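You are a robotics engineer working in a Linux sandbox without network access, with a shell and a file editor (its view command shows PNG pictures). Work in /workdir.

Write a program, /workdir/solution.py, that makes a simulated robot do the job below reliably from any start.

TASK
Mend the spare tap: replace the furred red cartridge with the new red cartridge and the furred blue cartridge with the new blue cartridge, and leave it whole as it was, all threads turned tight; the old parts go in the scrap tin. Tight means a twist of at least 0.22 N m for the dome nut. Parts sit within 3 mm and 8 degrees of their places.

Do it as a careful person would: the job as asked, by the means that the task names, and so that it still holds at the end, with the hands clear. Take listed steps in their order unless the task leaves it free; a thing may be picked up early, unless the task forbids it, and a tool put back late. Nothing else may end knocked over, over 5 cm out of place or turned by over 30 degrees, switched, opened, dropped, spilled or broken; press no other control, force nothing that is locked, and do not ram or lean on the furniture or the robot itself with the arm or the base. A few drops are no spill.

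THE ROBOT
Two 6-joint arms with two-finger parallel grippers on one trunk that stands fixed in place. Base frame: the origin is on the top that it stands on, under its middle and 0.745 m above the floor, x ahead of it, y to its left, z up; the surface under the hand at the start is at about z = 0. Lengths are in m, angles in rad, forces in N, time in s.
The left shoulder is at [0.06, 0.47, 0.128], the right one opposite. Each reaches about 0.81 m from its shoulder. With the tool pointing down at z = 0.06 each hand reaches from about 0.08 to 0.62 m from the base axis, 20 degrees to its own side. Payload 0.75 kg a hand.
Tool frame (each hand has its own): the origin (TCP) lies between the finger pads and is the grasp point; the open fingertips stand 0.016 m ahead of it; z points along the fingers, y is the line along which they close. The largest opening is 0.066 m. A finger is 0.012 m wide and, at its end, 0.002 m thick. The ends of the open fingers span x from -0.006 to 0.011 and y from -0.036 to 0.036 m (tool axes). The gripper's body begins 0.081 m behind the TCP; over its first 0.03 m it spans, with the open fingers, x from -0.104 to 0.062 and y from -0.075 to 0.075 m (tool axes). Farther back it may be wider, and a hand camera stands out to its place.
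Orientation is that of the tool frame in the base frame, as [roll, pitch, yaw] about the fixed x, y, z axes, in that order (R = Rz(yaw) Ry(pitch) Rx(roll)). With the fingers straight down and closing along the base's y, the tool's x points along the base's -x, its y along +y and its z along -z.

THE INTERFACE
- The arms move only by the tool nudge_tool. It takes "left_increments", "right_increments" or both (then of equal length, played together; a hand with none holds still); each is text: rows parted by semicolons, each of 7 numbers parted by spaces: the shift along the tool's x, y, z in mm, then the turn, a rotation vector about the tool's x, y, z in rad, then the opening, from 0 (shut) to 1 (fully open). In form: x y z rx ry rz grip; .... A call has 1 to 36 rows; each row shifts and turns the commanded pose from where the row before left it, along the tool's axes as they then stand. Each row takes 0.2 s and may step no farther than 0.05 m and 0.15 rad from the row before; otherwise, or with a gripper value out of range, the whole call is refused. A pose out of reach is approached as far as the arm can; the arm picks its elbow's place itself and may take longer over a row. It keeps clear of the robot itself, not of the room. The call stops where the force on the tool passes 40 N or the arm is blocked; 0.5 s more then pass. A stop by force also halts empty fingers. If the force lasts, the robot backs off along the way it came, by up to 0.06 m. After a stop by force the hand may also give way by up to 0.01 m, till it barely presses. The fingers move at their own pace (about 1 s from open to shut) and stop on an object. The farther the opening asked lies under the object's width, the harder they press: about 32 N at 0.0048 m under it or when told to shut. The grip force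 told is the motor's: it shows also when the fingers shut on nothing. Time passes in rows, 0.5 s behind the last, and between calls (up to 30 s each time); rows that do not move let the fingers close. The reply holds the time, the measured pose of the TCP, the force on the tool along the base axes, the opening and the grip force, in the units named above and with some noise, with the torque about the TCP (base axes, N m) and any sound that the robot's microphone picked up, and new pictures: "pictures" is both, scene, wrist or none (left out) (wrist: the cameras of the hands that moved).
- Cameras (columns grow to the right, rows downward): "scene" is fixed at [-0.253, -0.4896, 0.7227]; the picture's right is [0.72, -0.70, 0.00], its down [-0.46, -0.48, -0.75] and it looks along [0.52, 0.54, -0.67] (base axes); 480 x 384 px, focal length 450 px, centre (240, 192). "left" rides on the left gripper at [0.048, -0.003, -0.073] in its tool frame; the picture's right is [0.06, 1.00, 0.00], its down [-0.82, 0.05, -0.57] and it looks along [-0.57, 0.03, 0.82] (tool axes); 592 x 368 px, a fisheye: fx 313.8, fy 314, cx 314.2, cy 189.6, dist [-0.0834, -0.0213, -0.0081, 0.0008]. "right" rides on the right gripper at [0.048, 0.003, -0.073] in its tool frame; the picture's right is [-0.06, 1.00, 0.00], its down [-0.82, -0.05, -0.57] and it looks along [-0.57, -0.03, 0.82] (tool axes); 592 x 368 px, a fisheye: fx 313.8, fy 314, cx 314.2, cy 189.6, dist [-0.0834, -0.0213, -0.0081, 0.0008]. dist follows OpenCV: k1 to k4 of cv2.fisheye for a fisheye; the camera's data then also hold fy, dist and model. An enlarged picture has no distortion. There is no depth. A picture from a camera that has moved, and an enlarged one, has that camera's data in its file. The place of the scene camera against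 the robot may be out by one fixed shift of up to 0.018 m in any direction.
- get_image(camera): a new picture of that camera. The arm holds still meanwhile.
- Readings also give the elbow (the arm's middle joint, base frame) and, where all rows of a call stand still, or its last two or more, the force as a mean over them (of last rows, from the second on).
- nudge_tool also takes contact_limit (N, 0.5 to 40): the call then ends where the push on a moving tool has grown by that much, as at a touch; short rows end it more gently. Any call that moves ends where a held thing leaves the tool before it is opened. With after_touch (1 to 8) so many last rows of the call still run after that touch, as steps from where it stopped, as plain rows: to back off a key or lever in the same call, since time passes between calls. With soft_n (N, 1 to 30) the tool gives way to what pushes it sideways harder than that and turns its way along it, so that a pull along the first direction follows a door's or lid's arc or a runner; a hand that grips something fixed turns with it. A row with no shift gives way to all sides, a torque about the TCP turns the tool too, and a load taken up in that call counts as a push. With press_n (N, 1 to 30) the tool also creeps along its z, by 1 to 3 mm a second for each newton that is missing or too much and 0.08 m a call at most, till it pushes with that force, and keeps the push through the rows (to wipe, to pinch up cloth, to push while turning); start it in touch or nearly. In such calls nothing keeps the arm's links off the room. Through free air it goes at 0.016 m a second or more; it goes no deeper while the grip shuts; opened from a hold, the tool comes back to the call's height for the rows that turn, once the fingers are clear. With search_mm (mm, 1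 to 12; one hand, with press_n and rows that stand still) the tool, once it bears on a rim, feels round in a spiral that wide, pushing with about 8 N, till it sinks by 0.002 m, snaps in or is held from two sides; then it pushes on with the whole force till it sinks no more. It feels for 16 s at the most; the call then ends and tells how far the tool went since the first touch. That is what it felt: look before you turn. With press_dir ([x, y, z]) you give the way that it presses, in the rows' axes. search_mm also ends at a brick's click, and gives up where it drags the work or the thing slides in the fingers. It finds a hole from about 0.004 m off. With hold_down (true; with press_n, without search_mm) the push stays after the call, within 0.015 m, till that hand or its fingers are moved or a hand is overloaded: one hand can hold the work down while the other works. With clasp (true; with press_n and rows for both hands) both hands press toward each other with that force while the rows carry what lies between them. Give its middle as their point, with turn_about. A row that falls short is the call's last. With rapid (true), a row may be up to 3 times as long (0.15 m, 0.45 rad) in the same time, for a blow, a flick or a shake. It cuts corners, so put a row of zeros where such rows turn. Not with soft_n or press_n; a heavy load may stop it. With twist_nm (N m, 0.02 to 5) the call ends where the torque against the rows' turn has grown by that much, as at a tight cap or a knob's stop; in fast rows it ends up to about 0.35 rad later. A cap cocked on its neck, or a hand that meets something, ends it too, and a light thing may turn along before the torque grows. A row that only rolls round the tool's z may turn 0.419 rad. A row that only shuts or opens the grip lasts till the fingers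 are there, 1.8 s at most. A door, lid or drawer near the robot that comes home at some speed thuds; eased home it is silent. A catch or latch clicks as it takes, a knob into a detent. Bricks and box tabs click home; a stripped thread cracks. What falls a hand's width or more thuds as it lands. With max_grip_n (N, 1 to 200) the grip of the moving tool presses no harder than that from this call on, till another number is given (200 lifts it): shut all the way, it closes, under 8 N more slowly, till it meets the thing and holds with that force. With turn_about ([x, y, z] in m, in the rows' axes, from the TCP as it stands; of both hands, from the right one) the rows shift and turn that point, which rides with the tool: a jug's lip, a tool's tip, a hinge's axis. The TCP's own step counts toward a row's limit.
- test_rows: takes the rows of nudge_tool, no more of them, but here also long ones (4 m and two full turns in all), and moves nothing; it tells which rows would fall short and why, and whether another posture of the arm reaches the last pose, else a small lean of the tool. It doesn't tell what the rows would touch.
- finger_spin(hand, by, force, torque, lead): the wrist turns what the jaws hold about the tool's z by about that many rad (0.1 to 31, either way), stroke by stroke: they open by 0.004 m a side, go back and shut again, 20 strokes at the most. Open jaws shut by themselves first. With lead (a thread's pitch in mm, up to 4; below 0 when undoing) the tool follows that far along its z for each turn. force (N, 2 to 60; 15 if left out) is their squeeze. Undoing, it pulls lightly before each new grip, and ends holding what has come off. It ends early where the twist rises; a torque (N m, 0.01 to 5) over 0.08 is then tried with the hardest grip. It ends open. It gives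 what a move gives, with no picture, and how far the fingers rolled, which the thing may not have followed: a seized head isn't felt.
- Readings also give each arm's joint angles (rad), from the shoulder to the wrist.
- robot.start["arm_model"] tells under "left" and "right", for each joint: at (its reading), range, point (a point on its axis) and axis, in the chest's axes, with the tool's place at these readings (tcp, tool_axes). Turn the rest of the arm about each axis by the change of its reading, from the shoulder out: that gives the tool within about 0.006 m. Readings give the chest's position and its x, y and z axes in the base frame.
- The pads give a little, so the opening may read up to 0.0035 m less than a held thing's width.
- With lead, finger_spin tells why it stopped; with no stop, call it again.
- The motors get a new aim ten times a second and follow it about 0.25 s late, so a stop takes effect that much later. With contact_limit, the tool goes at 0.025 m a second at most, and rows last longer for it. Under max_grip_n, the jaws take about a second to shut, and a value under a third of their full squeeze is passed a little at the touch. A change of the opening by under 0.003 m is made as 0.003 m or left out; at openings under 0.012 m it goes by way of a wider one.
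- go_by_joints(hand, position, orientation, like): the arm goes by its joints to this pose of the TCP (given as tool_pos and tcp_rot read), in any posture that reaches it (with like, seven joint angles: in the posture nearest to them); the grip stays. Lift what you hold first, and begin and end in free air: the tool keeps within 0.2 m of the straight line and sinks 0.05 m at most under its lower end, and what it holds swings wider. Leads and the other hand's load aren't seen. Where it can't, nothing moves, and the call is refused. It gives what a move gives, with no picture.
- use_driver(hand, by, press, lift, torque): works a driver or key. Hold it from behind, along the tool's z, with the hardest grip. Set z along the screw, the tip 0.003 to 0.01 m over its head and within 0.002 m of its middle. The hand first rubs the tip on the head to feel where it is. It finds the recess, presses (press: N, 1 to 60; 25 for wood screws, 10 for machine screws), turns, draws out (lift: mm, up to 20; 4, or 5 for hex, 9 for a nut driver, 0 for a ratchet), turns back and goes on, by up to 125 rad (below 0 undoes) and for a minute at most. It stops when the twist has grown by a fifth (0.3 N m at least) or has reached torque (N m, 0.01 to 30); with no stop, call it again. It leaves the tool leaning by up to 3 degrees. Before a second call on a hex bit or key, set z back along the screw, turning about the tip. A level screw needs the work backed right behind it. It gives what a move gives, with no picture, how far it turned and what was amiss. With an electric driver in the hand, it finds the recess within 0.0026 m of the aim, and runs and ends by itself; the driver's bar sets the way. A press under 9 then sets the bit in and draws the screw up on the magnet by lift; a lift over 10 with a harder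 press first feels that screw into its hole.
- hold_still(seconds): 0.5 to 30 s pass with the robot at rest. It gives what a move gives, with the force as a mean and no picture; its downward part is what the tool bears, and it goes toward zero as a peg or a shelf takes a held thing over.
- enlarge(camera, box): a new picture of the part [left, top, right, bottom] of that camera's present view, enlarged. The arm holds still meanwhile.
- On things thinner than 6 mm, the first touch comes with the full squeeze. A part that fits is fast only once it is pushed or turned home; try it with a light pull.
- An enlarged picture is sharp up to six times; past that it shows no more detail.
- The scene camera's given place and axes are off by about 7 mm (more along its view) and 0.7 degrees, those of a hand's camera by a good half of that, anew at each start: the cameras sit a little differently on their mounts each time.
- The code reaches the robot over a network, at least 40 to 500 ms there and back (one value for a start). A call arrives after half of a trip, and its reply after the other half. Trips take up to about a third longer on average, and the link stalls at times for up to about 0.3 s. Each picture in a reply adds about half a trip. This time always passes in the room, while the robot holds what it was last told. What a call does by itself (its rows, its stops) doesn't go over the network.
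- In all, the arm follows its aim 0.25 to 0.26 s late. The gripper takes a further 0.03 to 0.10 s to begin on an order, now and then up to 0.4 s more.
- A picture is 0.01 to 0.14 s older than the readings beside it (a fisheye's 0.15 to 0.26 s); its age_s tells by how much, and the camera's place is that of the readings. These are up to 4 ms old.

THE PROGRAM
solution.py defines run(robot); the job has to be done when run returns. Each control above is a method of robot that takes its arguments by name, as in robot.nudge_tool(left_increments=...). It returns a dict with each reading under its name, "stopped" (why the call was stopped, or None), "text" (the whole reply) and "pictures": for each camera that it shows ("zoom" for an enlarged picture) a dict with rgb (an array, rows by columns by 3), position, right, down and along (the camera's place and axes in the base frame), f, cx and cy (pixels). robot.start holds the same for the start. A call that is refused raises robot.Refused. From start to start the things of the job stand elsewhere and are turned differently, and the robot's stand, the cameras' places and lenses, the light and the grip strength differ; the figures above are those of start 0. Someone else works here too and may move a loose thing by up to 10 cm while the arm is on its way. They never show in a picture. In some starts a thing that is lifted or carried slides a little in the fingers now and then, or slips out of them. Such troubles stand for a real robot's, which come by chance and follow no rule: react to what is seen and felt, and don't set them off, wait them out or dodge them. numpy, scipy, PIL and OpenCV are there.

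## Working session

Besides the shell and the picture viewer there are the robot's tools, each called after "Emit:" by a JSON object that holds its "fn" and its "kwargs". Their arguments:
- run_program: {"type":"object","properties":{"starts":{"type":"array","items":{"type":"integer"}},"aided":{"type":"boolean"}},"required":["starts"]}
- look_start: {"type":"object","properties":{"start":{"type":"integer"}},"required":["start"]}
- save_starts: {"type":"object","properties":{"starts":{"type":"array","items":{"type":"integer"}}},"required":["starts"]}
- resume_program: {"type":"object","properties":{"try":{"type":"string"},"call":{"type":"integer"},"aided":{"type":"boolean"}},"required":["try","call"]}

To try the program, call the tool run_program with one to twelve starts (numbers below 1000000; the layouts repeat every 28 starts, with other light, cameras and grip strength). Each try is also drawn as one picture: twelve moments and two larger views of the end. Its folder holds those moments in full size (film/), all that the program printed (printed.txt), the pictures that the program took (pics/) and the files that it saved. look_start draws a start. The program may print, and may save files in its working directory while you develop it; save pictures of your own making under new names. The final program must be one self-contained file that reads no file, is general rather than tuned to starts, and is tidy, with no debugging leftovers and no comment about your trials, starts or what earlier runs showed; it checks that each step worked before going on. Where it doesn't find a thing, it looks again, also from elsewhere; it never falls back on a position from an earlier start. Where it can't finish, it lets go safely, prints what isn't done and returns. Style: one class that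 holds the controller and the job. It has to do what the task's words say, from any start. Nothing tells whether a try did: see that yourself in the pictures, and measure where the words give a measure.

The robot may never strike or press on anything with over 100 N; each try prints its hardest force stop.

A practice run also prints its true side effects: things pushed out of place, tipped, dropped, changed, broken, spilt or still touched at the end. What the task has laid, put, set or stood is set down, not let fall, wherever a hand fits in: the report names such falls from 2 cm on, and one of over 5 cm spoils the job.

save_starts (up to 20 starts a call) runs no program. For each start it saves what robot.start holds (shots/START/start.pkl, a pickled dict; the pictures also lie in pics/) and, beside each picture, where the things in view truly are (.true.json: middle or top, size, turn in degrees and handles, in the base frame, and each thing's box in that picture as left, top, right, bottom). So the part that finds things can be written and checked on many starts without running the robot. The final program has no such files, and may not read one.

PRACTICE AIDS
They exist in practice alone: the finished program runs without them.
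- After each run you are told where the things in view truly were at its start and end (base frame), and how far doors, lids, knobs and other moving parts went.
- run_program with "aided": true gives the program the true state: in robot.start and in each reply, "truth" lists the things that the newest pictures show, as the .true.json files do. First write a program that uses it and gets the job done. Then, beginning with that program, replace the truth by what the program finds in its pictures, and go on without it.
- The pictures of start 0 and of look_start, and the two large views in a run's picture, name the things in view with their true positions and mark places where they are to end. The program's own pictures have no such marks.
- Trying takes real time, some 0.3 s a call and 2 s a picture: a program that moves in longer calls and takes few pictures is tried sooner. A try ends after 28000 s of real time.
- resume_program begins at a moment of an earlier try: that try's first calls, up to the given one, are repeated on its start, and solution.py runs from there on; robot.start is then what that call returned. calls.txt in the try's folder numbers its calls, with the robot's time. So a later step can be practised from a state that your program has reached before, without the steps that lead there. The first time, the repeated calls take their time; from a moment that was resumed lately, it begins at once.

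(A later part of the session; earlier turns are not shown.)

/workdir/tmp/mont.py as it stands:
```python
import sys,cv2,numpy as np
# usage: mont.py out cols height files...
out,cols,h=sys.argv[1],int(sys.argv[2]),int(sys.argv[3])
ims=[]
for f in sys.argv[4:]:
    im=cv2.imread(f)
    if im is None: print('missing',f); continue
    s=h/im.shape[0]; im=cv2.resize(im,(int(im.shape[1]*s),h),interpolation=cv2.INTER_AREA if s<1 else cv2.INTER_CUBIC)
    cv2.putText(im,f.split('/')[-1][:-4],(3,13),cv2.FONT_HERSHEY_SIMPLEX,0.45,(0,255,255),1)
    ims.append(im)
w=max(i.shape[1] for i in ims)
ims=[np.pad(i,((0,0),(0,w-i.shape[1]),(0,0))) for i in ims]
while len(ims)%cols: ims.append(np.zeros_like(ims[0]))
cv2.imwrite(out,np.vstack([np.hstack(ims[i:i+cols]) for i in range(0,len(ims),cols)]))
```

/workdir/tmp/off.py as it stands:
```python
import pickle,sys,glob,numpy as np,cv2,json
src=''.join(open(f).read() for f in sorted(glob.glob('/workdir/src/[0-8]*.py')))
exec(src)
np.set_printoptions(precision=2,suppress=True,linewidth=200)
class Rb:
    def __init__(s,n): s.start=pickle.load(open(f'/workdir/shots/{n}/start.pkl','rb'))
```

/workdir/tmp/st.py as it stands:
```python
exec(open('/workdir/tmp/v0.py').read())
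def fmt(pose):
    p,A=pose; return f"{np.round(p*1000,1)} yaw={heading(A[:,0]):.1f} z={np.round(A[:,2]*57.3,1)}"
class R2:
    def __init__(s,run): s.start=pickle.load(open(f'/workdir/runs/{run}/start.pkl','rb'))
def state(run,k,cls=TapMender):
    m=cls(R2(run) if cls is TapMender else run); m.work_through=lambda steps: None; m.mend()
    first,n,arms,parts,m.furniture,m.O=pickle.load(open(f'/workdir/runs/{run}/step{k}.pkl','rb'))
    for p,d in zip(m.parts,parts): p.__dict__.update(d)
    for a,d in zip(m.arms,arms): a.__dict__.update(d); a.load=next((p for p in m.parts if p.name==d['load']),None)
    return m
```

View /workdir/runs/031_start48/film.png

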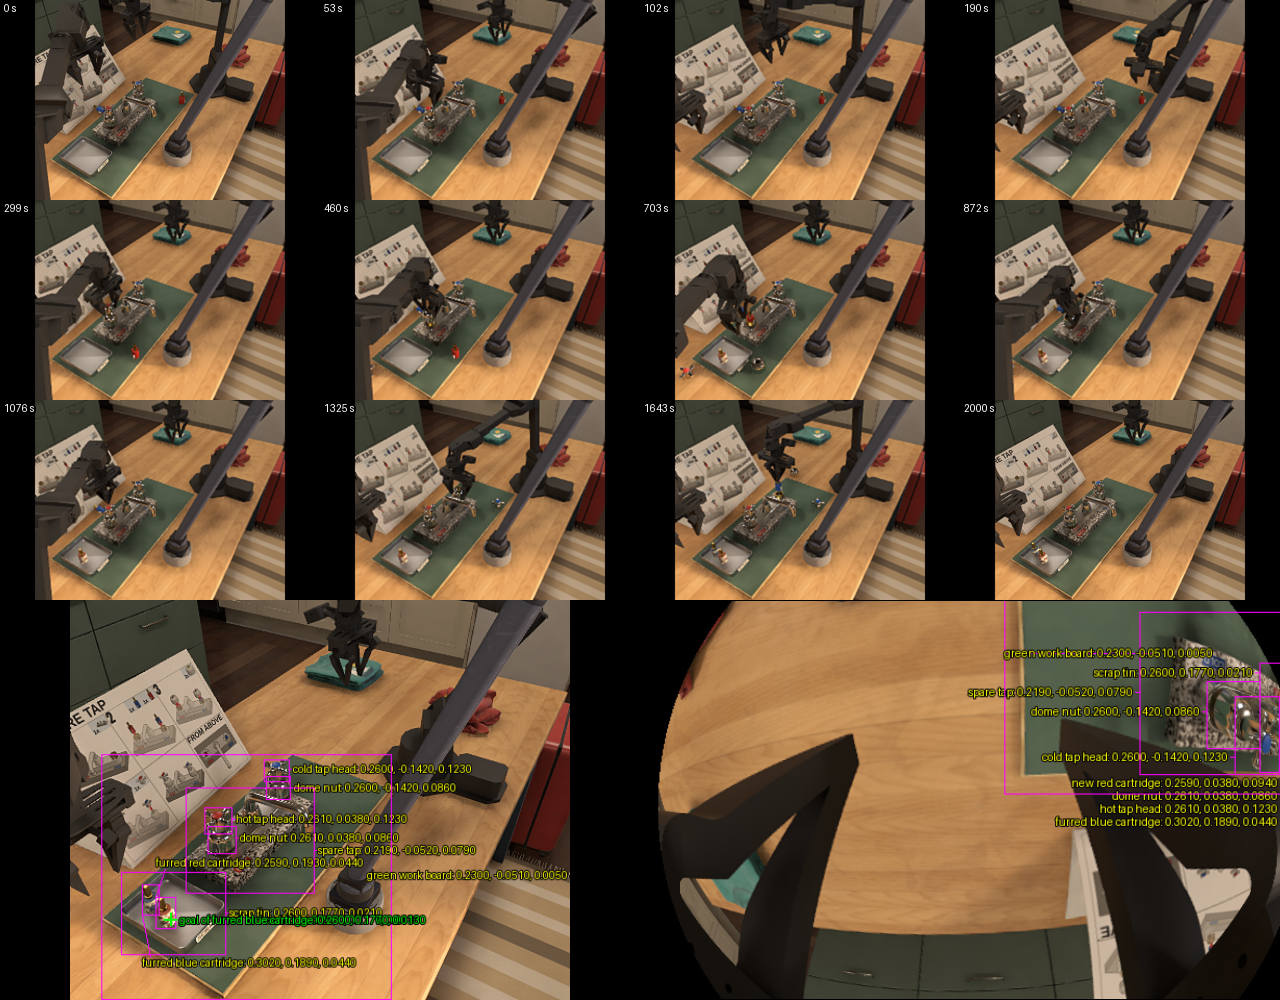

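```bash
cd /workdir && grep -n -B6 -A8 "TROUBLE" runs/031_start39/log.txt | cut -c1-220; grep -h "put_down left hot dome" -A4 runs/031_start39/log.txt | cut -c1-200; echo; grep -h "in hand" runs/031_*/log.txt | cut -c1-170
```

```text
1-[0 t=0] ===== 0 finding the tap cpu 0
2-[0 t=0] ===== 1 calibrating the left arm cpu 1
3:[14 t=24] TROUBLE the left camera's pictures do not fit the tap
4-[14 t=24] recover
5-[50 t=80] left [-0.4 -0.2  0.3  6.9  4.2 -5.5] [-1.5  1.   6.2] play [  8. 109.  20.  22.  28.  13.] fingers [88, 82]
6-[50 t=80] ===== 2 calibrating the right arm cpu 5
7-[84 t=137] right [-0.1 -0.2  0.7 -0.9  0.1 -0.2] [-2.3  1.2  1.5] play [  7. 105.  48.  25.  15.  14.] fingers [88, 85]
8-[84 t=137] ===== 3 finding the things cpu 9
9-[84 t=137] flat [162.7 -72.3   0. ] yaw=9.0 z=[ 0.   0.  57.3] 0.86
10-[84 t=137] flat [ -1.2 225.8   0. ] yaw=-0.5 z=[ 0.   0.  57.3] 0.9
11-[84 t=137] candidates new red cartridge ['[ -97.4 -227.3    9.3] yaw=53.1 z=[ 0.   0.  57.3]']
--
76-[313 t=576]   drive [  0.3  89.8 145.4] to [  0.   90.1 114.7] 0:142.1(1.6,5) 0:140.3(1.3,6) 0:140.2(1.4,10) 2:138.2(1.0,9) 2:138.1(1.0,14) 4:128.4(0.5,4) 2:121.2(0.6,8) 0:121.8(0.4,4) 2:121.0(0.3,9) 4:120.7(0.2,10) 6
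77-[313 t=576]   short 5.9 l p=[ -0.   90.2 121. ] e=[  0.3  -1.7 -89.9] F=[-1.3  1.7  8.7] Mz=-0.01 gap=6.9 gf=28.1
78-[315 t=579] ===== 10 fitting the hot dome nut cpu 33
79-[315 t=579] take left hot dome nut [ 86.  344.3  18.5] yaw=60.0 z=[  0.   -0.  -57.3]
80-[319 t=585]   moved by [-15.2 -43.2   0. ]
81-[319 t=585]   seen take 10 hot dome nut mid [ 70.8 301.1  17.5] [ 70.8 301.1   0. ] yaw=180.0 z=[-0.   0.  57.3] agree [-0.26]
82:[319 t=585] TROUBLE the hot dome nut is not where it was
83-[319 t=585] recover
84-[330 t=604]   seen insp 12 hot dome nut mid [ 90.8 342.4  17.5] [ 90.8 342.4   0. ] yaw=-1.2 z=[ 0.   0.  57.3] agree [-1.0, -1.0]
85-[357 t=650] candidates hot dome nut ['[ 34.5 415.2  -1.2] yaw=-5.3 z=[ 0.   0.  57.3]']
86-[365 t=676]   seen insp 14 hot dome nut mid [ 32.2 411.8  17.5] [ 32.2 411.8   0. ] yaw=3.7 z=[ 0.   0.  57.3] agree [0.58, 0.62]
87-[365 t=676] take left hot dome nut [ 32.2 411.8  18.5] yaw=-116.3 z=[  0.    0.  -57.3]
88-[369 t=680]   moved by [-0.  -0.8  0. ]
89-[369 t=680]   seen take 15 hot dome nut mid [ 32.2 410.9  17.5] [ 32.2 410.9   0. ] yaw=3.7 z=[ 0.   0.  57.3] agree [0.54]
90-[377 t=692]   shut     l p=[ 32.4 410.3  17.3] e=[ 0.   0.3 64.5] F=[-9.1  1.4  1.7] Mz=0.04 gap=46.5 gf=27.6
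[226 t=432] put_down left hot dome nut [ 85. 345.   0.] yaw=-179.9 z=[ 0.   0.  57.3]
[236 t=454]   drive [ 84.6 345.   27.1] to [ 85.  345.    6.5] 0:23.0(0.4,4) 0:19.7(0.4,4) 0:17.0(0.2,5) 0:16.8(0.7,12) 2:16.3(0.9,16) 4:15.6(1.1,18)
[236 t=454]   short 9.1 l p=[ 85.8 344.4  15.9] e=[  0.7  -0.3 -88.1] F=[ 8.3  0.1 11.6] Mz=-0.14 gap=46.2 gf=28.3
[238 t=456]   put [ 86.  344.3   0. ] yaw=180.0 z=[-0.   0.  57.3]
[238 t=456] ===== 7 taking off the furred red cartridge cpu 31

[105 t=194]   in hand [-0.4 -0.  58.3] yaw=-90.0 z=[ -0.    0.  -57.3] -> [-0.1 -0.2 57.7] yaw=-90.0 z=[  0.3   0.1 -57.3]
[267 t=504]   in hand [ 0.  -0.  57.1] yaw=-0.4 z=[ -0.    0.  -57.3] -> [-0.3  0.  56.4] yaw=-0.5 z=[  0.2   0.  -57.3]
[291 t=543]   in hand [-0.5 -0.  60.2] yaw=-90.0 z=[ -0.    0.  -57.3] -> [ 1.3 -0.2 59.7] yaw=-90.3 z=[ -1.3   0.2 -57.3]
[475 t=877]   in hand [ 0.1 -0.  19.6] yaw=-0.0 z=[ -0.    0.  -57.3] -> [ 0.9 -0.1 20. ] yaw=-0.0 z=[ -0.   -0.  -57.3]
[688 t=1267]   in hand [ 0.  -0.  59.3] yaw=0.1 z=[ -0.    0.  -57.3] -> [ 2.2 -0.  60.2] yaw=0.0 z=[ -0.8   0.  -57.3]
[719 t=1322]   in hand [ 1.  -0.  61.4] yaw=180.0 z=[ -0.    0.  -57.3] -> [ 3.2  0.2 60.9] yaw=-179.7 z=[ -0.8  -0.1 -57.3]
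[743 t=1361]   in hand [-0.9 -0.  61.6] yaw=-0.0 z=[ -0.    0.  -57.3] -> [-0.2  0.2 61.7] yaw=0.2 z=[ -0.7  -0.2 -57.3]
[883 t=1624]   in hand [-1.  -0.  20.8] yaw=180.0 z=[ -0.    0.  -57.3] -> [ 0.1  0.2 20.3] yaw=180.0 z=[ -0.   -0.  -57.3]
[87 t=175]   in hand [14.4 -0.  56.7] yaw=-90.0 z=[-14.8   0.  -55.3] -> [14.7  0.1 57.1] yaw=-89.9 z=[-14.6  -0.2 -55.4]
[255 t=494]   in hand [ 0.  -0.  58.3] yaw=0.2 z=[ -0.    0.  -57.3] -> [ 0.7  0.2 57.6] yaw=0.2 z=[ -0.4  -0.  -57.3]
[282 t=536]   in hand [ 1.2 -0.  59.6] yaw=-90.0 z=[ -0.    0.  -57.3] -> [ 1.4  0.  59.6] yaw=-89.7 z=[ -0.1   0.  -57.3]
[419 t=796]   in hand [-0.3 -0.  19.7] yaw=180.0 z=[ -0.    0.  -57.3] -> [ 2.7  0.1 18.2] yaw=180.0 z=[ -0.   -0.  -57.3]
[484 t=899]   in hand [-14.9  -0.   55.4] yaw=-0.0 z=[ 14.8   0.  -55.3] -> [-14.8   0.3  55.9] yaw=-0.6 z=[ 14.2  -0.3 -55.5]
[637 t=1200]   in hand [ 0. -0. 58.] yaw=0.1 z=[ -0.    0.  -57.3] -> [-0.2 -0.  57.8] yaw=0.0 z=[ -0.5   0.  -57.3]
[669 t=1258]   in hand [ 0.7 -0.  59.5] yaw=180.0 z=[ -0.    0.  -57.3] -> [-14.4  -0.1  59.1] yaw=-179.6 z=[ 13.9   0.  -55.6]
[697 t=1305]   in hand [ 0.4 -0.  58.1] yaw=-0.0 z=[ -0.    0.  -57.3] -> [ 1.   0.3 58.6] yaw=-0.2 z=[ -1.   -0.3 -57.3]
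[833 t=1562]   in hand [-0.8 -0.  17.7] yaw=90.0 z=[ -0.    0.  -57.3] -> [ 0.5  0.2 17.4] yaw=90.0 z=[ -0.    0.  -57.3]
[89 t=193]   in hand [ 0.5 -0.  61.4] yaw=-0.0 z=[ -0.    0.  -57.3] -> [ 1.  -0.1 60.7] yaw=0.0 z=[ -0.2   0.  -57.3]
[257 t=551]   in hand [ 0.  -0.  58.5] yaw=0.0 z=[ -0.    0.  -57.3] -> [ 1.3  0.2 58. ] yaw=0.2 z=[  0.1  -0.1 -57.3]
[279 t=593]   in hand [-1.1 -0.  57.3] yaw=180.0 z=[ -0.    0.  -57.3] -> [-0.1  0.1 57.7] yaw=-179.8 z=[ -0.2  -0.1 -57.3]
[411 t=860]   in hand [ 0.1 -0.  18.3] yaw=-0.0 z=[ -0.    0.  -57.3] -> [ 2.1  0.2 14.3] yaw=-0.0 z=[ -0.   -0.  -57.3]
[498 t=1018]   in hand [ 1.  -0.  16.9] yaw=180.0 z=[ -0.    0.  -57.3] -> [ 0.7  0.  17.1] yaw=180.0 z=[ -0.   -0.  -57.3]
[558 t=1130]   in hand [34.  -0.   2.1] yaw=125.9 z=[-56.7   0.    8.4] -> [34.3 -0.2  2. ] yaw=124.4 z=[-56.7   0.4   8.1]
[587 t=1196]   in hand [25.7 -0.  20.4] yaw=20.3 z=[-48.    0.  -31.3] -> [25.9 -0.1 21.3] yaw=19.6 z=[-47.8   0.3 -31.6]
[739 t=1522]   in hand [-0.  -0.  60.2] yaw=0.2 z=[ -0.    0.  -57.3] -> [ 0.1  0.  59.2] yaw=-0.1 z=[ -0.6  -0.  -57.3]
[768 t=1578]   in hand [ 0.8 -0.  58.1] yaw=-90.0 z=[ -0.    0.  -57.3] -> [ 2.5  0.2 56.7] yaw=-89.8 z=[ -2.   -0.1 -57.3]
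[797 t=1630]   in hand [ 0.6 -0.  58.6] yaw=180.0 z=[ -0.    0.  -57.3] -> [ 1.1  0.  59.5] yaw=-179.9 z=[ -0.8   0.  -57.3]
[925 t=1896]   in hand [-0.7 -0.  18.4] yaw=180.0 z=[ -0.    0.  -57.3] -> [-0.5  0.1 19.1] yaw=-180.0 z=[ -0.    0.  -57.3]
[100 t=217]   in hand [-0.3 -0.  59.7] yaw=90.0 z=[ -0.    0.  -57.3] -> [ 0.6  0.1 63.6] yaw=90.1 z=[  0.2  -0.1 -57.3]
[273 t=570]   in hand [ 0.  -0.  58.9] yaw=0.3 z=[ -0.    0.  -57.3] -> [ 1.8  0.1 61. ] yaw=0.5 z=[  0.6  -0.1 -57.3]
[297 t=610]   in hand [-0.3 -0.  59.1] yaw=90.0 z=[ -0.    0.  -57.3] -> [ 0.2  0.2 59. ] yaw=90.6 z=[ -0.   -0.1 -57.3]
[480 t=1003]   in hand [-0.4 -0.  19.4] yaw=180.0 z=[ -0.    0.  -57.3] -> [ 0.8  0.1 18.6] yaw=180.0 z=[ -0.    0.  -57.3]
[552 t=1134]   in hand [32.6 -0.   2.1] yaw=89.7 z=[-56.9  -0.    6.6] -> [33.  -0.3  7.1] yaw=89.6 z=[-57.3   0.5  -0.7]
[585 t=1207]   in hand [23.3 -0.  23.4] yaw=92.8 z=[-47.3   0.  -32.4] -> [23.2 -2.  22.4] yaw=92.9 z=[-47.2   0.3 -32.5]
[740 t=1538]   in hand [ 0.  -0.  61.1] yaw=0.3 z=[ -0.    0.  -57.3] -> [-1.2 -0.3 60.1] yaw=-0.2 z=[  0.8   0.  -57.3]
[771 t=1600]   in hand [ 0.5 -0.  59.9] yaw=-0.0 z=[ -0.    0.  -57.3] -> [ 1.3  0.  61.2] yaw=1.0 z=[  0.5   0.  -57.3]
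[796 t=1646]   in hand [-0.  -0.  59.1] yaw=-90.0 z=[ -0.    0.  -57.3] -> [-0.3 -0.1 60.5] yaw=-89.3 z=[ -0.7   0.1 -57.3]
[927 t=1919]   in hand [-0.1 -0.  20.7] yaw=180.0 z=[ -0.    0.  -57.3] -> [-0.2  0.1 20.5] yaw=180.0 z=[ -0.   -0.  -57.3]
[88 t=192]   in hand [ 0.8 -0.  60.3] yaw=-0.0 z=[ -0.    0.  -57.3] -> [ 0.9  0.3 60.2] yaw=0.2 z=[ -0.1  -0.2 -57.3]
[258 t=547]   in hand [ 0.  -0.  57.6] yaw=-0.0 z=[ -0.    0.  -57.3] -> [-0.3  0.1 56.6] yaw=0.2 z=[ -0.1  -0.1 -57.3]
[289 t=604]   in hand [-0.6 -0.  59.1] yaw=-0.0 z=[ -0.    0.  -57.3] -> [ 0.5 -0.  58.5] yaw=0.2 z=[ -0.5   0.1 -57.3]
[434 t=895]   in hand [-0.8 -0.  19.3] yaw=-0.0 z=[ -0.    0.  -57.3] -> [ 0.3 -0.1 19.4] yaw=-0.0 z=[ -0.   -0.  -57.3]
[504 t=1027]   in hand [32.2  0.   8.2] yaw=-128.1 z=[-57.   -0.   -5.8] -> [32.  -0.3  8.8] yaw=-137.0 z=[-56.8   0.2  -7.9]
[535 t=1093]   in hand [26.6 -0.  17. ] yaw=-175.9 z=[-53.    0.  -21.8] -> [28.1 -0.3 14.7] yaw=-175.2 z=[-54.6   0.5 -17.4]
[570 t=1167]   in hand [24.4  0.  21.5] yaw=-89.8 z=[-47.6  -0.  -31.9] -> [21.2  2.6 24.4] yaw=-88.1 z=[-46.5  -1.5 -33.4]
[740 t=1523]   in hand [ 0.  -0.  60.4] yaw=-0.3 z=[ -0.    0.  -57.3] -> [-0.6 -0.  59.6] yaw=-0.2 z=[ -0.3   0.  -57.3]
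[768 t=1578]   in hand [ 1.  -0.  60.8] yaw=180.0 z=[ -0.    0.  -57.3] -> [ 2.5  0.1 60.1] yaw=179.8 z=[ -0.4  -0.  -57.3]
[797 t=1631]   in hand [-1.1 -0.  59. ] yaw=180.0 z=[ -0.    0.  -57.3] -> [-0.5  0.1 59.2] yaw=179.8 z=[ -1.   -0.1 -57.3]
[957 t=1962]   in hand [ 0.9 -0.  19.3] yaw=180.0 z=[ -0.    0.  -57.3] -> [ 1.1  0.1 19.8] yaw=180.0 z=[ -0.   -0.  -57.3]
[92 t=191]   in hand [ 0.1 -0.  58.8] yaw=90.0 z=[ -0.    0.  -57.3] -> [ 0.6  0.1 58.8] yaw=90.2 z=[ -0.1  -0.  -57.3]
[254 t=510]   in hand [ 0. -0. 60.] yaw=0.1 z=[ -0.    0.  -57.3] -> [ 0.4  0.2 59. ] yaw=0.1 z=[ -0.4  -0.1 -57.3]
[279 t=549]   in hand [-0.3 -0.  59.4] yaw=90.0 z=[ -0.    0.  -57.3] -> [ 0.7  0.2 59.4] yaw=89.7 z=[ -1.2  -0.1 -57.3]
[421 t=818]   in hand [-0.7 -0.  18.2] yaw=-0.0 z=[ -0.    0.  -57.3] -> [ 0.7 -0.  16.5] yaw=-0.0 z=[ -0.    0.  -57.3]
[496 t=948]   in hand [32.6 -0.   2. ] yaw=126.1 z=[-56.6  -0.    8.8] -> [32.8 -0.1  2.6] yaw=125.7 z=[-56.6  -0.2   8.7]
[528 t=1015]   in hand [23.6 -0.  22.4] yaw=21.2 z=[-47.5   0.  -32.1] -> [23.   0.1 24.5] yaw=20.6 z=[-47.3  -0.  -32.3]
[685 t=1329]   in hand [ 0.  -0.  59.2] yaw=0.0 z=[ -0.    0.  -57.3] -> [ 0.8  0.1 58.9] yaw=-0.0 z=[ -0.5  -0.1 -57.3]
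[721 t=1393]   in hand [ 0.2 -0.  59.2] yaw=-0.0 z=[ -0.    0.  -57.3] -> [ 1.4  0.1 58.6] yaw=-0.3 z=[ -1.3  -0.1 -57.3]
[748 t=1438]   in hand [-0.6 -0.  56.7] yaw=180.0 z=[ -0.    0.  -57.3] -> [ 0.3  0.1 58.1] yaw=179.9 z=[  0.1  -0.1 -57.3]
[889 t=1710]   in hand [ 0.2 -0.  19.5] yaw=180.0 z=[ -0.    0.  -57.3] -> [ 1.5  0.2 18.8] yaw=180.0 z=[ -0.    0.  -57.3]
[93 t=196]   in hand [14.2 -0.  56.3] yaw=-90.0 z=[-14.8   0.  -55.3] -> [14.8 -0.  56.2] yaw=-90.3 z=[-14.5   0.1 -55.4]
[256 t=528]   in hand [ 0.  -0.  60.5] yaw=-0.6 z=[ -0.    0.  -57.3] -> [ 0.5  0.1 59.4] yaw=-0.6 z=[ -0.8  -0.1 -57.3]
[281 t=570]   in hand [-0.2 -0.  59.8] yaw=-90.0 z=[ -0.    0.  -57.3] -> [ 0.7  0.1 59.6] yaw=-90.4 z=[ -1.   -0.  -57.3]
[416 t=833]   in hand [ 0.5 -0.  18.6] yaw=180.0 z=[ -0.    0.  -57.3] -> [ 0.2  0.1 19. ] yaw=-180.0 z=[ -0.   -0.  -57.3]
[514 t=1014]   in hand [23.9 -0.  22. ] yaw=51.7 z=[-48.   -0.  -31.3] -> [22.9 -0.3 23.5] yaw=50.9 z=[-47.8   0.3 -31.6]
[666 t=1328]   in hand [ 0.  -0.  58.8] yaw=-0.2 z=[ -0.    0.  -57.3] -> [ 0.3  0.1 58.8] yaw=-0.2 z=[ -0.3  -0.  -57.3]
[699 t=1391]   in hand [ 0.7 -0.  58.9] yaw=180.0 z=[ -0.    0.  -57.3] -> [ 1.9  0.2 58.1] yaw=-179.9 z=[ -0.7  -0.1 -57.3]
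[725 t=1437]   in hand [ 0.2 -0.  57.4] yaw=-90.0 z=[ -0.    0.  -57.3] -> [ 0.6  0.1 58.8] yaw=-89.9 z=[ -0.7  -0.1 -57.3]
[869 t=1720]   in hand [-0.3 -0.  18.2] yaw=180.0 z=[ -0.    0.  -57.3] -> [ 0.3  0.2 17.7] yaw=180.0 z=[ -0.    0.  -57.3]
[97 t=214]   in hand [14.3 -0.  55.5] yaw=-90.0 z=[-14.8   0.  -55.3] -> [14.5 -0.1 56.3] yaw=-90.1 z=[-15.    0.  -55.3]
[260 t=562]   in hand [ 0.  -0.  58.5] yaw=-0.2 z=[ -0.    0.  -57.3] -> [-0.8  0.1 57.9] yaw=-0.1 z=[  0.5  -0.  -57.3]
[289 t=613]   in hand [ 0.7 -0.  57.5] yaw=-90.0 z=[ -0.    0.  -57.3] -> [ 2.   0.1 57. ] yaw=-90.1 z=[ -1.2  -0.  -57.3]
[446 t=933]   in hand [-0.7 -0.  20.7] yaw=180.0 z=[ -0.    0.  -57.3] -> [ 0.6  0.  23.2] yaw=-180.0 z=[ -0.   -0.  -57.3]
[514 t=1061]   in hand [13.3  0.   1.5] yaw=-63.4 z=[-53.   -0.   21.7] -> [13.9 -1.2  2.2] yaw=-64.9 z=[-53.4   0.5  20.9]
[543 t=1131]   in hand [24.   0.  22.2] yaw=-132.8 z=[-47.4  -0.  -32.2] -> [24.3  0.1 22.3] yaw=-131.9 z=[-48.1  -0.1 -31.2]
[703 t=1475]   in hand [ 0.  -0.  61.3] yaw=0.1 z=[ -0.    0.  -57.3] -> [ 1.2 -0.1 61. ] yaw=-0.1 z=[ -0.8   0.  -57.3]
[734 t=1539]   in hand [ 0.8 -0.  60.9] yaw=180.0 z=[ -0.    0.  -57.3] -> [ 2.4  0.2 60.2] yaw=-179.8 z=[ -0.8  -0.1 -57.3]
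[761 t=1598]   in hand [ 0.6 -0.  56.9] yaw=-90.0 z=[ -0.    0.  -57.3] -> [ 2.4  0.1 59.2] yaw=-90.2 z=[ -1.7  -0.1 -57.3]
[893 t=1875]   in hand [ 0.2 -0.  18.5] yaw=180.0 z=[ -0.    0.  -57.3] -> [ 0.2  0.2 19.1] yaw=-180.0 z=[ -0.    0.  -57.3]
[93 t=176]   in hand [ 0.4 -0.  59. ] yaw=-0.0 z=[ -0.    0.  -57.3] -> [ 1.8  0.1 61.6] yaw=0.5 z=[ -1.   -0.1 -57.3]
[264 t=496]   in hand [ 0.  -0.  59.3] yaw=0.2 z=[ -0.    0.  -57.3] -> [ 1.1  0.1 58.4] yaw=0.3 z=[ -0.5  -0.1 -57.3]
[293 t=546]   in hand [ 0.4 -0.  59.6] yaw=-0.0 z=[ -0.    0.  -57.3] -> [ 1.1  0.  59.2] yaw=0.3 z=[ -0.1   0.1 -57.3]
[424 t=789]   in hand [ 1.1 -0.  20.7] yaw=-0.0 z=[ -0.    0.  -57.3] -> [ 1.8  0.  20.6] yaw=-0.0 z=[ -0.   -0.  -57.3]
[516 t=932]   in hand [ 0.7 -0.  20.3] yaw=180.0 z=[ -0.    0.  -57.3] -> [ 1.1  0.1 21.2] yaw=180.0 z=[ -0.    0.  -57.3]
[582 t=1046]   in hand [-31.9   0.    1. ] yaw=97.4 z=[56.6 -0.   8.7] -> [-31.7  -0.7   0.8] yaw=98.7 z=[56.6  1.5  8.5]
[620 t=1115]   in hand [21.4 -0.  20.2] yaw=-113.6 z=[-48.    0.  -31.2] -> [23.6  0.5 21. ] yaw=-112.4 z=[-48.   -1.1 -31.3]
[782 t=1426]   in hand [ 0.  -0.  59.6] yaw=-0.3 z=[ -0.    0.  -57.3] -> [ 0.4  0.1 59.4] yaw=0.0 z=[ -0.7  -0.1 -57.3]
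[811 t=1479]   in hand [ 0.7 -0.  58.3] yaw=-0.0 z=[ -0.    0.  -57.3] -> [ 0.1  0.1 57.4] yaw=-0.3 z=[ -0.   -0.1 -57.3]
[841 t=1523]   in hand [-0.5 -0.  61.7] yaw=180.0 z=[ -0.    0.  -57.3] -> [ 0.1 -0.  61.4] yaw=-179.7 z=[ -0.9  -0.  -57.3]
[985 t=1791]   in hand [ 0.8 -0.  17.4] yaw=180.0 z=[ -0.    0.  -57.3] -> [ 1.   0.1 17.5] yaw=-180.0 z=[ -0.   -0.  -57.3]
```

```bash
cd /workdir && cat tmp/v0.py; cat tmp/n6.py; grep -n "seen hand" runs/031_*/log.txt | grep -E "furred|head" | cut -c1-200; python3 tmp/mont.py tmp/m.png 3 400 runs/031_start41/v21_hand.jpg runs/031_start47/v12_hand.jpg runs/031_start41/v12_hand.jpg
```

```text
exec(open('/workdir/tmp/off.py').read())
def load(m,path):
    d=pickle.load(open(path,'rb')); a=m.left if d['arm']=='left' else m.right
    v=SimpleNamespace(**d); v.arm=a
    v.pixels=lambda P,v=v: project(v.picture,(P-v.place)@v.axes)
    return v
def setup(run,n):
    m=TapMender(Rb(n if n<28 else n%28))
    st=pickle.load(open(f'{run}/state.pkl','rb'))
    for a,d in zip(m.arms,st):
        a.__dict__.update(d); a.views=[load(m,f'{run}/{a.name}{k}.pkl') for k in range(7)]
        m.balance(a)
    return m
def overlay(v,shape,place,axes,img=None):
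    img=np.ascontiguousarray(v.picture['rgb'][:,:,::-1]) if img is None else img
    px=v.pixels(shape.points@axes.T+place)
    for sp in shape.spans: cv2.polylines(img,[cv2.convexHull(np.rint(px[sp]*16).astype(np.int32))],True,(0,255,255),1,cv2.LINE_AA,4)
    return img
def sheet(ims,cols,h,name='tmp/m.png'):
    ims=[cv2.resize(i,(int(i.shape[1]*h/i.shape[0]),h),interpolation=cv2.INTER_AREA) for i in ims]
    w=max(i.shape[1] for i in ims); ims=[np.pad(i,((0,0),(0,w-i.shape[1]),(0,0))) for i in ims]
    while len(ims)%cols: ims.append(np.zeros_like(ims[0]))
    cv2.imwrite('/workdir/'+name,np.vstack([np.hstack(ims[i:i+cols]) for i in range(0,len(ims),cols)]))
def grey(s): return cv2.cvtColor(((s+1)*127).astype(np.uint8),cv2.COLOR_GRAY2BGR)
exec(open('/workdir/tmp/st.py').read())
out=[]
for f in sorted(glob.glob('runs/02[89]*/v*.pkl')):
    d=pickle.load(open(f,'rb'))
    if not ('nut' in d['name'] or 'head' in d['name']) or 'hand' in f: continue
    run=f.split('/')[1]; m=state(run,5); part=next(p for p in m.parts if p.name==d['name'])
    v=load(m,f); sg=m.signs(v,part); ev=[(v,sg)]
    p=m.refine(ev,part.shape,v.pose,(.003,.003,0),(0,0,.08*(part.shape is HEAD)))
    print(f[5:],d['name'],m.agreement(ev,part.shape,p),np.round((p[0]-v.pose[0])*1000,1))
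runs/031_start39/log.txt:63:[267 t=504]   seen hand 7 furred red cartridge mid [ -1.2 242.7  80.8] [ -1.6 245.   49.9] yaw=-89.9 z=[ 0.7 -0.5 57.3] agree [0.32]
runs/031_start39/log.txt:111:[475 t=877]   seen hand 17 hot tap head mid [ -0.   86.3 161.5] [ -0.2  86.3 145.5] yaw=-0.1 z=[ 0.4 -0.1 57.3] agree [0.37]
runs/031_start39/log.txt:161:[688 t=1267]   seen hand 20 furred blue cartridge mid [-140.6  -94.2   79.3] [-140.5  -92.7   48.5] yaw=-89.5 z=[-0.3  1.  57.3] agree [0.29]
runs/031_start39/log.txt:172:[719 t=1322]   seen hand 22 furred blue cartridge mid [-36.1 242.6  84.4] [-33.8 242.4  53.6] yaw=179.8 z=[-0.6  0.3 57.3] agree [0.4]
runs/031_start39/log.txt:211:[883 t=1624]   seen hand 27 cold tap head mid [ -1.7 -88.9 160. ] [ -1.8 -89.2 144. ] yaw=0.3 z=[ 0.7  1.  57.3] agree [0.34]
runs/031_start41/log.txt:61:[255 t=494]   seen hand 7 furred red cartridge mid [ -4.2 235.6  85.9] [ -4.6 237.2  55. ] yaw=-89.6 z=[ 0.6  0.7 57.3] agree [0.35]
runs/031_start41/log.txt:101:[419 t=796]   seen hand 12 hot tap head mid [ -4.2  92.8 162.8] [ -4.2  93.1 146.8] yaw=-0.4 z=[ 0.  -1.  57.3] agree [0.32]
runs/031_start41/log.txt:165:[637 t=1200]   seen hand 19 furred blue cartridge mid [-116.2  -94.4   77.6] [-115.8  -93.    46.8] yaw=-89.7 z=[-0.9  1.2 57.3] agree [0.25]
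runs/031_start41/log.txt:177:[669 t=1258]   seen hand 21 furred blue cartridge mid [-47.  242.1  82.9] [-52.9 242.1  52.5] yaw=179.9 z=[14.6  0.  55.4] agree [-0.06]
runs/031_start41/log.txt:218:[833 t=1562]   seen hand 26 cold tap head mid [ -4.3 -86.6 158.3] [ -4.5 -86.9 142.4] yaw=0.4 z=[ 0.8  1.1 57.3] agree [0.37]
runs/031_start47/log.txt:61:[257 t=551]   seen hand 7 furred red cartridge mid [  3.1 236.3  83.7] [  2.8 238.3  52.8] yaw=-90.2 z=[ 0.4 -0.1 57.3] agree [0.37]
runs/031_start47/log.txt:100:[411 t=860]   seen hand 12 hot tap head mid [  2.2  87.2 177.5] [  2.2  87.1 161.5] yaw=0.2 z=[-0.1  0.4 57.3] agree [0.37]
runs/031_start47/log.txt:121:[498 t=1018]   seen hand 14 hot tap head mid [  1.7  89.8 163.9] [  1.7  89.9 147.9] yaw=0.2 z=[ 0.1 -0.5 57.3] agree [0.29]
runs/031_start47/log.txt:196:[739 t=1522]   seen hand 25 furred blue cartridge mid [-137.7  112.3   76.5] [-138.2  113.5   45.6] yaw=-59.4 z=[-1.   1.  57.3] agree [0.29]
runs/031_start47/log.txt:207:[768 t=1578]   seen hand 27 furred blue cartridge mid [-35.  241.7  80.9] [-36.3 243.9  50.1] yaw=-90.3 z=[ 2.5 -0.3 57.2] agree [0.3]
runs/031_start47/log.txt:246:[925 t=1896]   seen hand 32 cold tap head mid [  1.8 -88.4 159.7] [  1.7 -88.5 143.7] yaw=-0.1 z=[ 0.5  0.6 57.3] agree [0.32]
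runs/031_start48/log.txt:66:[273 t=570]   seen hand 7 furred red cartridge mid [ -1.9 238.3  83.9] [ -2.1 240.3  53. ] yaw=-90.0 z=[ 0.2 -0.  57.3] agree [0.38]
runs/031_start48/log.txt:115:[480 t=1003]   seen hand 17 hot tap head mid [  2.   89.4 167.9] [  2.2  89.6 151.9] yaw=-0.1 z=[-0.5 -0.4 57.3] agree [0.31]
runs/031_start48/log.txt:192:[740 t=1538]   seen hand 28 furred blue cartridge mid [-136.7  132.4   79.2] [-134.1  133.4   48.4] yaw=-149.3 z=[-1.5  0.1 57.3] agree [0.29]
runs/031_start48/log.txt:204:[771 t=1600]   seen hand 30 furred blue cartridge mid [ 43.3 241.7  84. ] [ 40.9 241.7  53.2] yaw=-0.5 z=[ 0.7  0.1 57.3] agree [0.33]
runs/031_start48/log.txt:245:[927 t=1919]   seen hand 35 cold tap head mid [ -0.6 -88.9 161.3] [ -0.7 -89.1 145.3] yaw=0.1 z=[ 0.4  0.7 57.3] agree [0.33]
runs/031_start51/log.txt:61:[258 t=547]   seen hand 7 furred red cartridge mid [ -0.6 243.4  84.4] [ -1.  245.4  53.6] yaw=-90.0 z=[ 0.8  0.  57.3] agree [0.35]
runs/031_start51/log.txt:101:[434 t=895]   seen hand 12 hot tap head mid [  1.4  90.4 161.8] [  1.2  90.7 145.8] yaw=-0.2 z=[ 0.5 -1.2 57.3] agree [0.36]
runs/031_start51/log.txt:185:[740 t=1523]   seen hand 27 furred blue cartridge mid [-138.2  -89.8   81.6] [-137.7  -87.9   50.8] yaw=-89.8 z=[-0.9  0.1 57.3] agree [0.3]
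runs/031_start51/log.txt:196:[768 t=1578]   seen hand 29 furred blue cartridge mid [-37.9 244.4  83.7] [-36.1 244.3  52.9] yaw=-179.8 z=[ 0.2  0.3 57.3] agree [0.4]
runs/031_start51/log.txt:241:[957 t=1962]   seen hand 34 cold tap head mid [  0.9 -91.8 158.7] [  0.7 -92.  142.7] yaw=-0.8 z=[ 0.6  0.9 57.3] agree [0.34]
runs/031_start52/log.txt:61:[254 t=510]   seen hand 7 furred red cartridge mid [ -2.  244.1  82.4] [ -2.2 246.2  51.6] yaw=-89.9 z=[ 0.4 -0.2 57.3] agree [0.32]
runs/031_start52/log.txt:100:[421 t=818]   seen hand 12 hot tap head mid [ -2.7  89.6 175.3] [ -2.7  89.4 159.3] yaw=-0.4 z=[-0.1  0.7 57.3] agree [0.38]
runs/031_start52/log.txt:177:[685 t=1329]   seen hand 23 furred blue cartridge mid [-140.   138.4   79. ] [-138.7  139.7   48.1] yaw=-119.6 z=[-0.7  0.9 57.3] agree [0.35]
runs/031_start52/log.txt:188:[721 t=1393]   seen hand 25 furred blue cartridge mid [-41.1 247.4  80.6] [-40.1 247.7  49.7] yaw=-179.7 z=[ 1.8 -0.5 57.3] agree [0.3]
runs/031_start52/log.txt:228:[889 t=1710]   seen hand 30 cold tap head mid [ -3.4 -85.6 161. ] [ -3.6 -85.7 145. ] yaw=0.5 z=[ 0.8  0.5 57.3] agree [0.37]
runs/031_start58/log.txt:61:[256 t=528]   seen hand 7 furred red cartridge mid [ 33.  244.2  81. ] [ 32.5 246.   50.2] yaw=-89.6 z=[ 0.9  0.4 57.3] agree [0.36]
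runs/031_start58/log.txt:100:[416 t=833]   seen hand 12 hot tap head mid [  2.2  90.9 159.3] [  2.2  91.2 143.4] yaw=0.2 z=[-0.1 -1.  57.3] agree [0.3]
runs/031_start58/log.txt:162:[666 t=1328]   seen hand 19 furred blue cartridge mid [-115.6  -92.2   79.9] [-115.   -90.6   49. ] yaw=-89.4 z=[-1.   0.8 57.3] agree [0.26]
runs/031_start58/log.txt:173:[699 t=1391]   seen hand 21 furred blue cartridge mid [-41.7 248.3  81.7] [-39.7 248.6  50.9] yaw=-179.9 z=[-0.1 -0.5 57.3] agree [0.37]
runs/031_start58/log.txt:213:[869 t=1720]   seen hand 26 cold tap head mid [  0.1 -86.9 158.9] [ -0.1 -87.1 142.9] yaw=0.3 z=[ 0.8  0.6 57.3] agree [0.28]
runs/031_start65/log.txt:62:[260 t=562]   seen hand 7 furred red cartridge mid [ 34.2 240.6  86.8] [ 34.4 242.8  56. ] yaw=-90.1 z=[-0.3 -0.2 57.3] agree [0.36]
runs/031_start65/log.txt:105:[446 t=933]   seen hand 12 hot tap head mid [  4.3  88.9 158.2] [  4.3  89.1 142.2] yaw=-0.0 z=[-0.2 -0.7 57.3] agree [0.29]
runs/031_start65/log.txt:180:[703 t=1475]   seen hand 23 furred blue cartridge mid [-140.9  -91.2   76.5] [-141.   -89.7   45.6] yaw=-89.7 z=[ 0.   1.1 57.3] agree [0.32]
runs/031_start65/log.txt:191:[734 t=1539]   seen hand 25 furred blue cartridge mid [-33.3 239.3  81.5] [-30.6 239.   50.7] yaw=179.9 z=[-1.2  0.4 57.3] agree [0.43]
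runs/031_start65/log.txt:232:[893 t=1875]   seen hand 30 cold tap head mid [  2.  -89.6 156.1] [  2.  -89.9 140.1] yaw=-0.1 z=[ 0.2  1.  57.3] agree [0.3]
runs/031_start71/log.txt:62:[264 t=496]   seen hand 7 furred red cartridge mid [ -2.1 241.1  84.4] [ -2.5 243.1  53.5] yaw=-90.0 z=[ 0.8  0.2 57.3] agree [0.35]
runs/031_start71/log.txt:102:[424 t=789]   seen hand 12 hot tap head mid [  1.3  89.9 172.1] [  1.3  89.9 156.1] yaw=0.1 z=[-0.   0.  57.3] agree [0.38]
runs/031_start71/log.txt:123:[516 t=932]   seen hand 14 hot tap head mid [ -0.7  88.7 163.9] [ -0.8  88.9 147.9] yaw=0.1 z=[ 0.4 -0.8 57.3] agree [0.31]
runs/031_start71/log.txt:196:[782 t=1426]   seen hand 25 furred blue cartridge mid [-137.1  110.7   74.4] [-137.6  111.9   43.5] yaw=-59.9 z=[-0.9  1.1 57.3] agree [0.31]
runs/031_start71/log.txt:207:[811 t=1479]   seen hand 27 furred blue cartridge mid [-39.9 248.5  78.8] [-38.4 248.8  47.9] yaw=-179.6 z=[ 0.9 -0.5 57.3] agree [0.31]
runs/031_start71/log.txt:247:[985 t=1791]   seen hand 32 cold tap head mid [ -0.5 -86.4 160.8] [ -0.7 -86.4 144.8] yaw=0.0 z=[ 0.7  0.3 57.3] agree [0.29]
```

View /workdir/tmp/m.png

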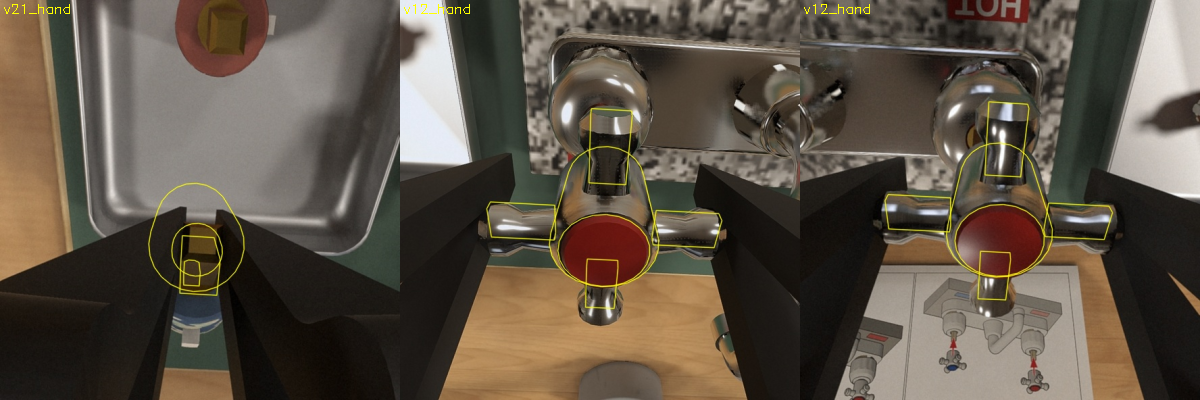

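```bash
cd /workdir && sed -n 160,186p runs/031_start41/log.txt | cut -c1-260; python3 tmp/mont.py tmp/m.png 3 400 runs/031_start41/v19_hand.jpg runs/031_start41/v20_take.jpg runs/031_start41/v21_hand.jpg runs/031_start58/v21_hand.jpg; sed -n 655,672p runs/031_start41/calls.txt
```

```text
[633 t=1192]   drive [ -0.3 -90.1 121. ] to [  0.  -90.  145.2] 0:123.2(0.6,-8) 0:126.2(1.0,-8) 0:129.0(0.8,-5) 0:132.7(0.6,-5) 0:134.9(0.7,-9) 0:138.7(1.1,-8) 0:140.8(2.0,-8) 0:143.7(0.9,-7) 0:145.6(0.7,-6)
[633 t=1192]   short -0.4 r p=[  0.6 -90.1 145.6] e=[0.2 0.  0. ] F=[-1.1 -0.1 -7.1] Mz=0.02 gap=6.7 gf=32.9
[634 t=1193] ===== 16 scrapping the furred blue cartridge cpu 44
[634 t=1193] put_down right furred blue cartridge [-117.5  -88.     9. ] yaw=-90.1 z=[ 0.   0.  57.3]
[637 t=1200]   in hand [ 0. -0. 58.] yaw=0.1 z=[ -0.    0.  -57.3] -> [-0.2 -0.  57.8] yaw=0.0 z=[ -0.5   0.  -57.3]
[637 t=1200]   seen hand 19 furred blue cartridge mid [-116.2  -94.4   77.6] [-115.8  -93.    46.8] yaw=-89.7 z=[-0.9  1.2 57.3] agree [0.25]
[639 t=1203]   settle 1 calls miss 2.12
[645 t=1212]   drive [-115.5  -88.    72.7] to [-117.5  -88.7   54.8] 0:70.4(1.2,-1) 0:66.6(0.5,7) 0:66.3(0.6,15) 2:66.3(0.7,16) 4:66.2(0.7,19)
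[645 t=1212]   short 11.4 r p=[-117.7  -87.9   66.2] e=[-0.3 -1.  90. ] F=[ 0.   4.1 12.9] Mz=-0.06 gap=6.7 gf=33.0
[647 t=1216]   put [-117.4  -86.7    9. ] yaw=-90.0 z=[-0.  -0.  57.3]
[647 t=1216] take left furred blue cartridge [-117.4  -86.7   68.2] yaw=90.0 z=[  0.    0.  -57.3]
[652 t=1228]   moved by [-0.2 -1.1 -0. ]
[652 t=1228]   seen take 20 furred blue cartridge mid [-117.6  -89.8   39.9] [-117.6  -87.8    9. ] yaw=-90.0 z=[-0.  -0.  57.3] agree [0.5]
[659 t=1239]   shut     l p=[-118.1  -88.1   68.5] e=[  0.2  -0.3 -89.9] F=[  4.  -26.8   0.6] Mz=-0.03 gap=6.7 gf=33.4
[666 t=1250] flat [ -0.4 226.6   0. ] yaw=-0.7 z=[ 0.   0.  57.3] 0.72
[666 t=1250] put_down left furred blue cartridge [-35.2 242.1  13. ] yaw=180.0 z=[ 0.   0.  57.3]
[669 t=1258]   in hand [ 0.7 -0.  59.5] yaw=180.0 z=[ -0.    0.  -57.3] -> [-14.4  -0.1  59.1] yaw=-179.6 z=[ 13.9   0.  -55.6]
[669 t=1258]   seen hand 21 furred blue cartridge mid [-47.  242.1  82.9] [-52.9 242.1  52.5] yaw=179.9 z=[14.6  0.  55.4] agree [-0.06]
[678 t=1273]   drive [-34.2 242.   85.6] to [-35.6 242.1  61.8] 0:80.8(0.9,4) 0:77.0(1.1,6) 0:72.3(1.0,6) 0:69.8(0.9,12) 0:69.7(1.4,12) 2:69.0(2.1,13) 4:68.9(2.0,18)
[678 t=1273]   short 7.1 l p=[-34.2 240.6  68.9] e=[   0.6   14.6 -179.8] F=[ 3.3 -3.1  9.4] Mz=0.04 gap=6.7 gf=33.0
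[680 t=1276]   put [-33.2 240.1  13. ] yaw=179.6 z=[-0.   0.  57.3]
[680 t=1276] ===== 17 fitting the new blue cartridge cpu 48
[680 t=1276] take right new blue cartridge [  -5.4 -248.8   68.2] yaw=97.2 z=[  0.   -0.  -57.3]
[685 t=1288]   moved by [ 1.  -1.1  0. ]
[685 t=1288]   seen take 22 new blue cartridge mid [  -4.7 -247.9   39.8] [  -4.4 -249.8    9. ] yaw=99.1 z=[ 0.   0.  57.3] agree [0.68]
[691 t=1297]   shut     r p=[  -4.7 -249.9   67.1] e=[ -0.6  -0.4 -80.6] F=[-4.7 -3.7  0. ] Mz=0.02 gap=6.7 gf=32.5
[695 t=1304]   tap moved [ 0.4 -0.1] 0.03
655 1233.2 s nudge_tool
656 1234.6 s nudge_tool
657 1236.0 s nudge_tool
658 1237.4 s nudge_tool
659 1238.8 s nudge_tool
660 1240.0 s nudge_tool
661 1244.0 s nudge_tool
662 1245.2 s hold_still
663 1245.3 s get_image
664 1249.3 s nudge_tool
665 1250.5 s hold_still
666 1250.6 s get_image
667 1256.9 s nudge_tool
668 1258.0 s hold_still
669 1258.1 s enlarge
670 1260.2 s nudge_tool
671 1261.9 s nudge_tool
672 1263.5 s nudge_tool
```

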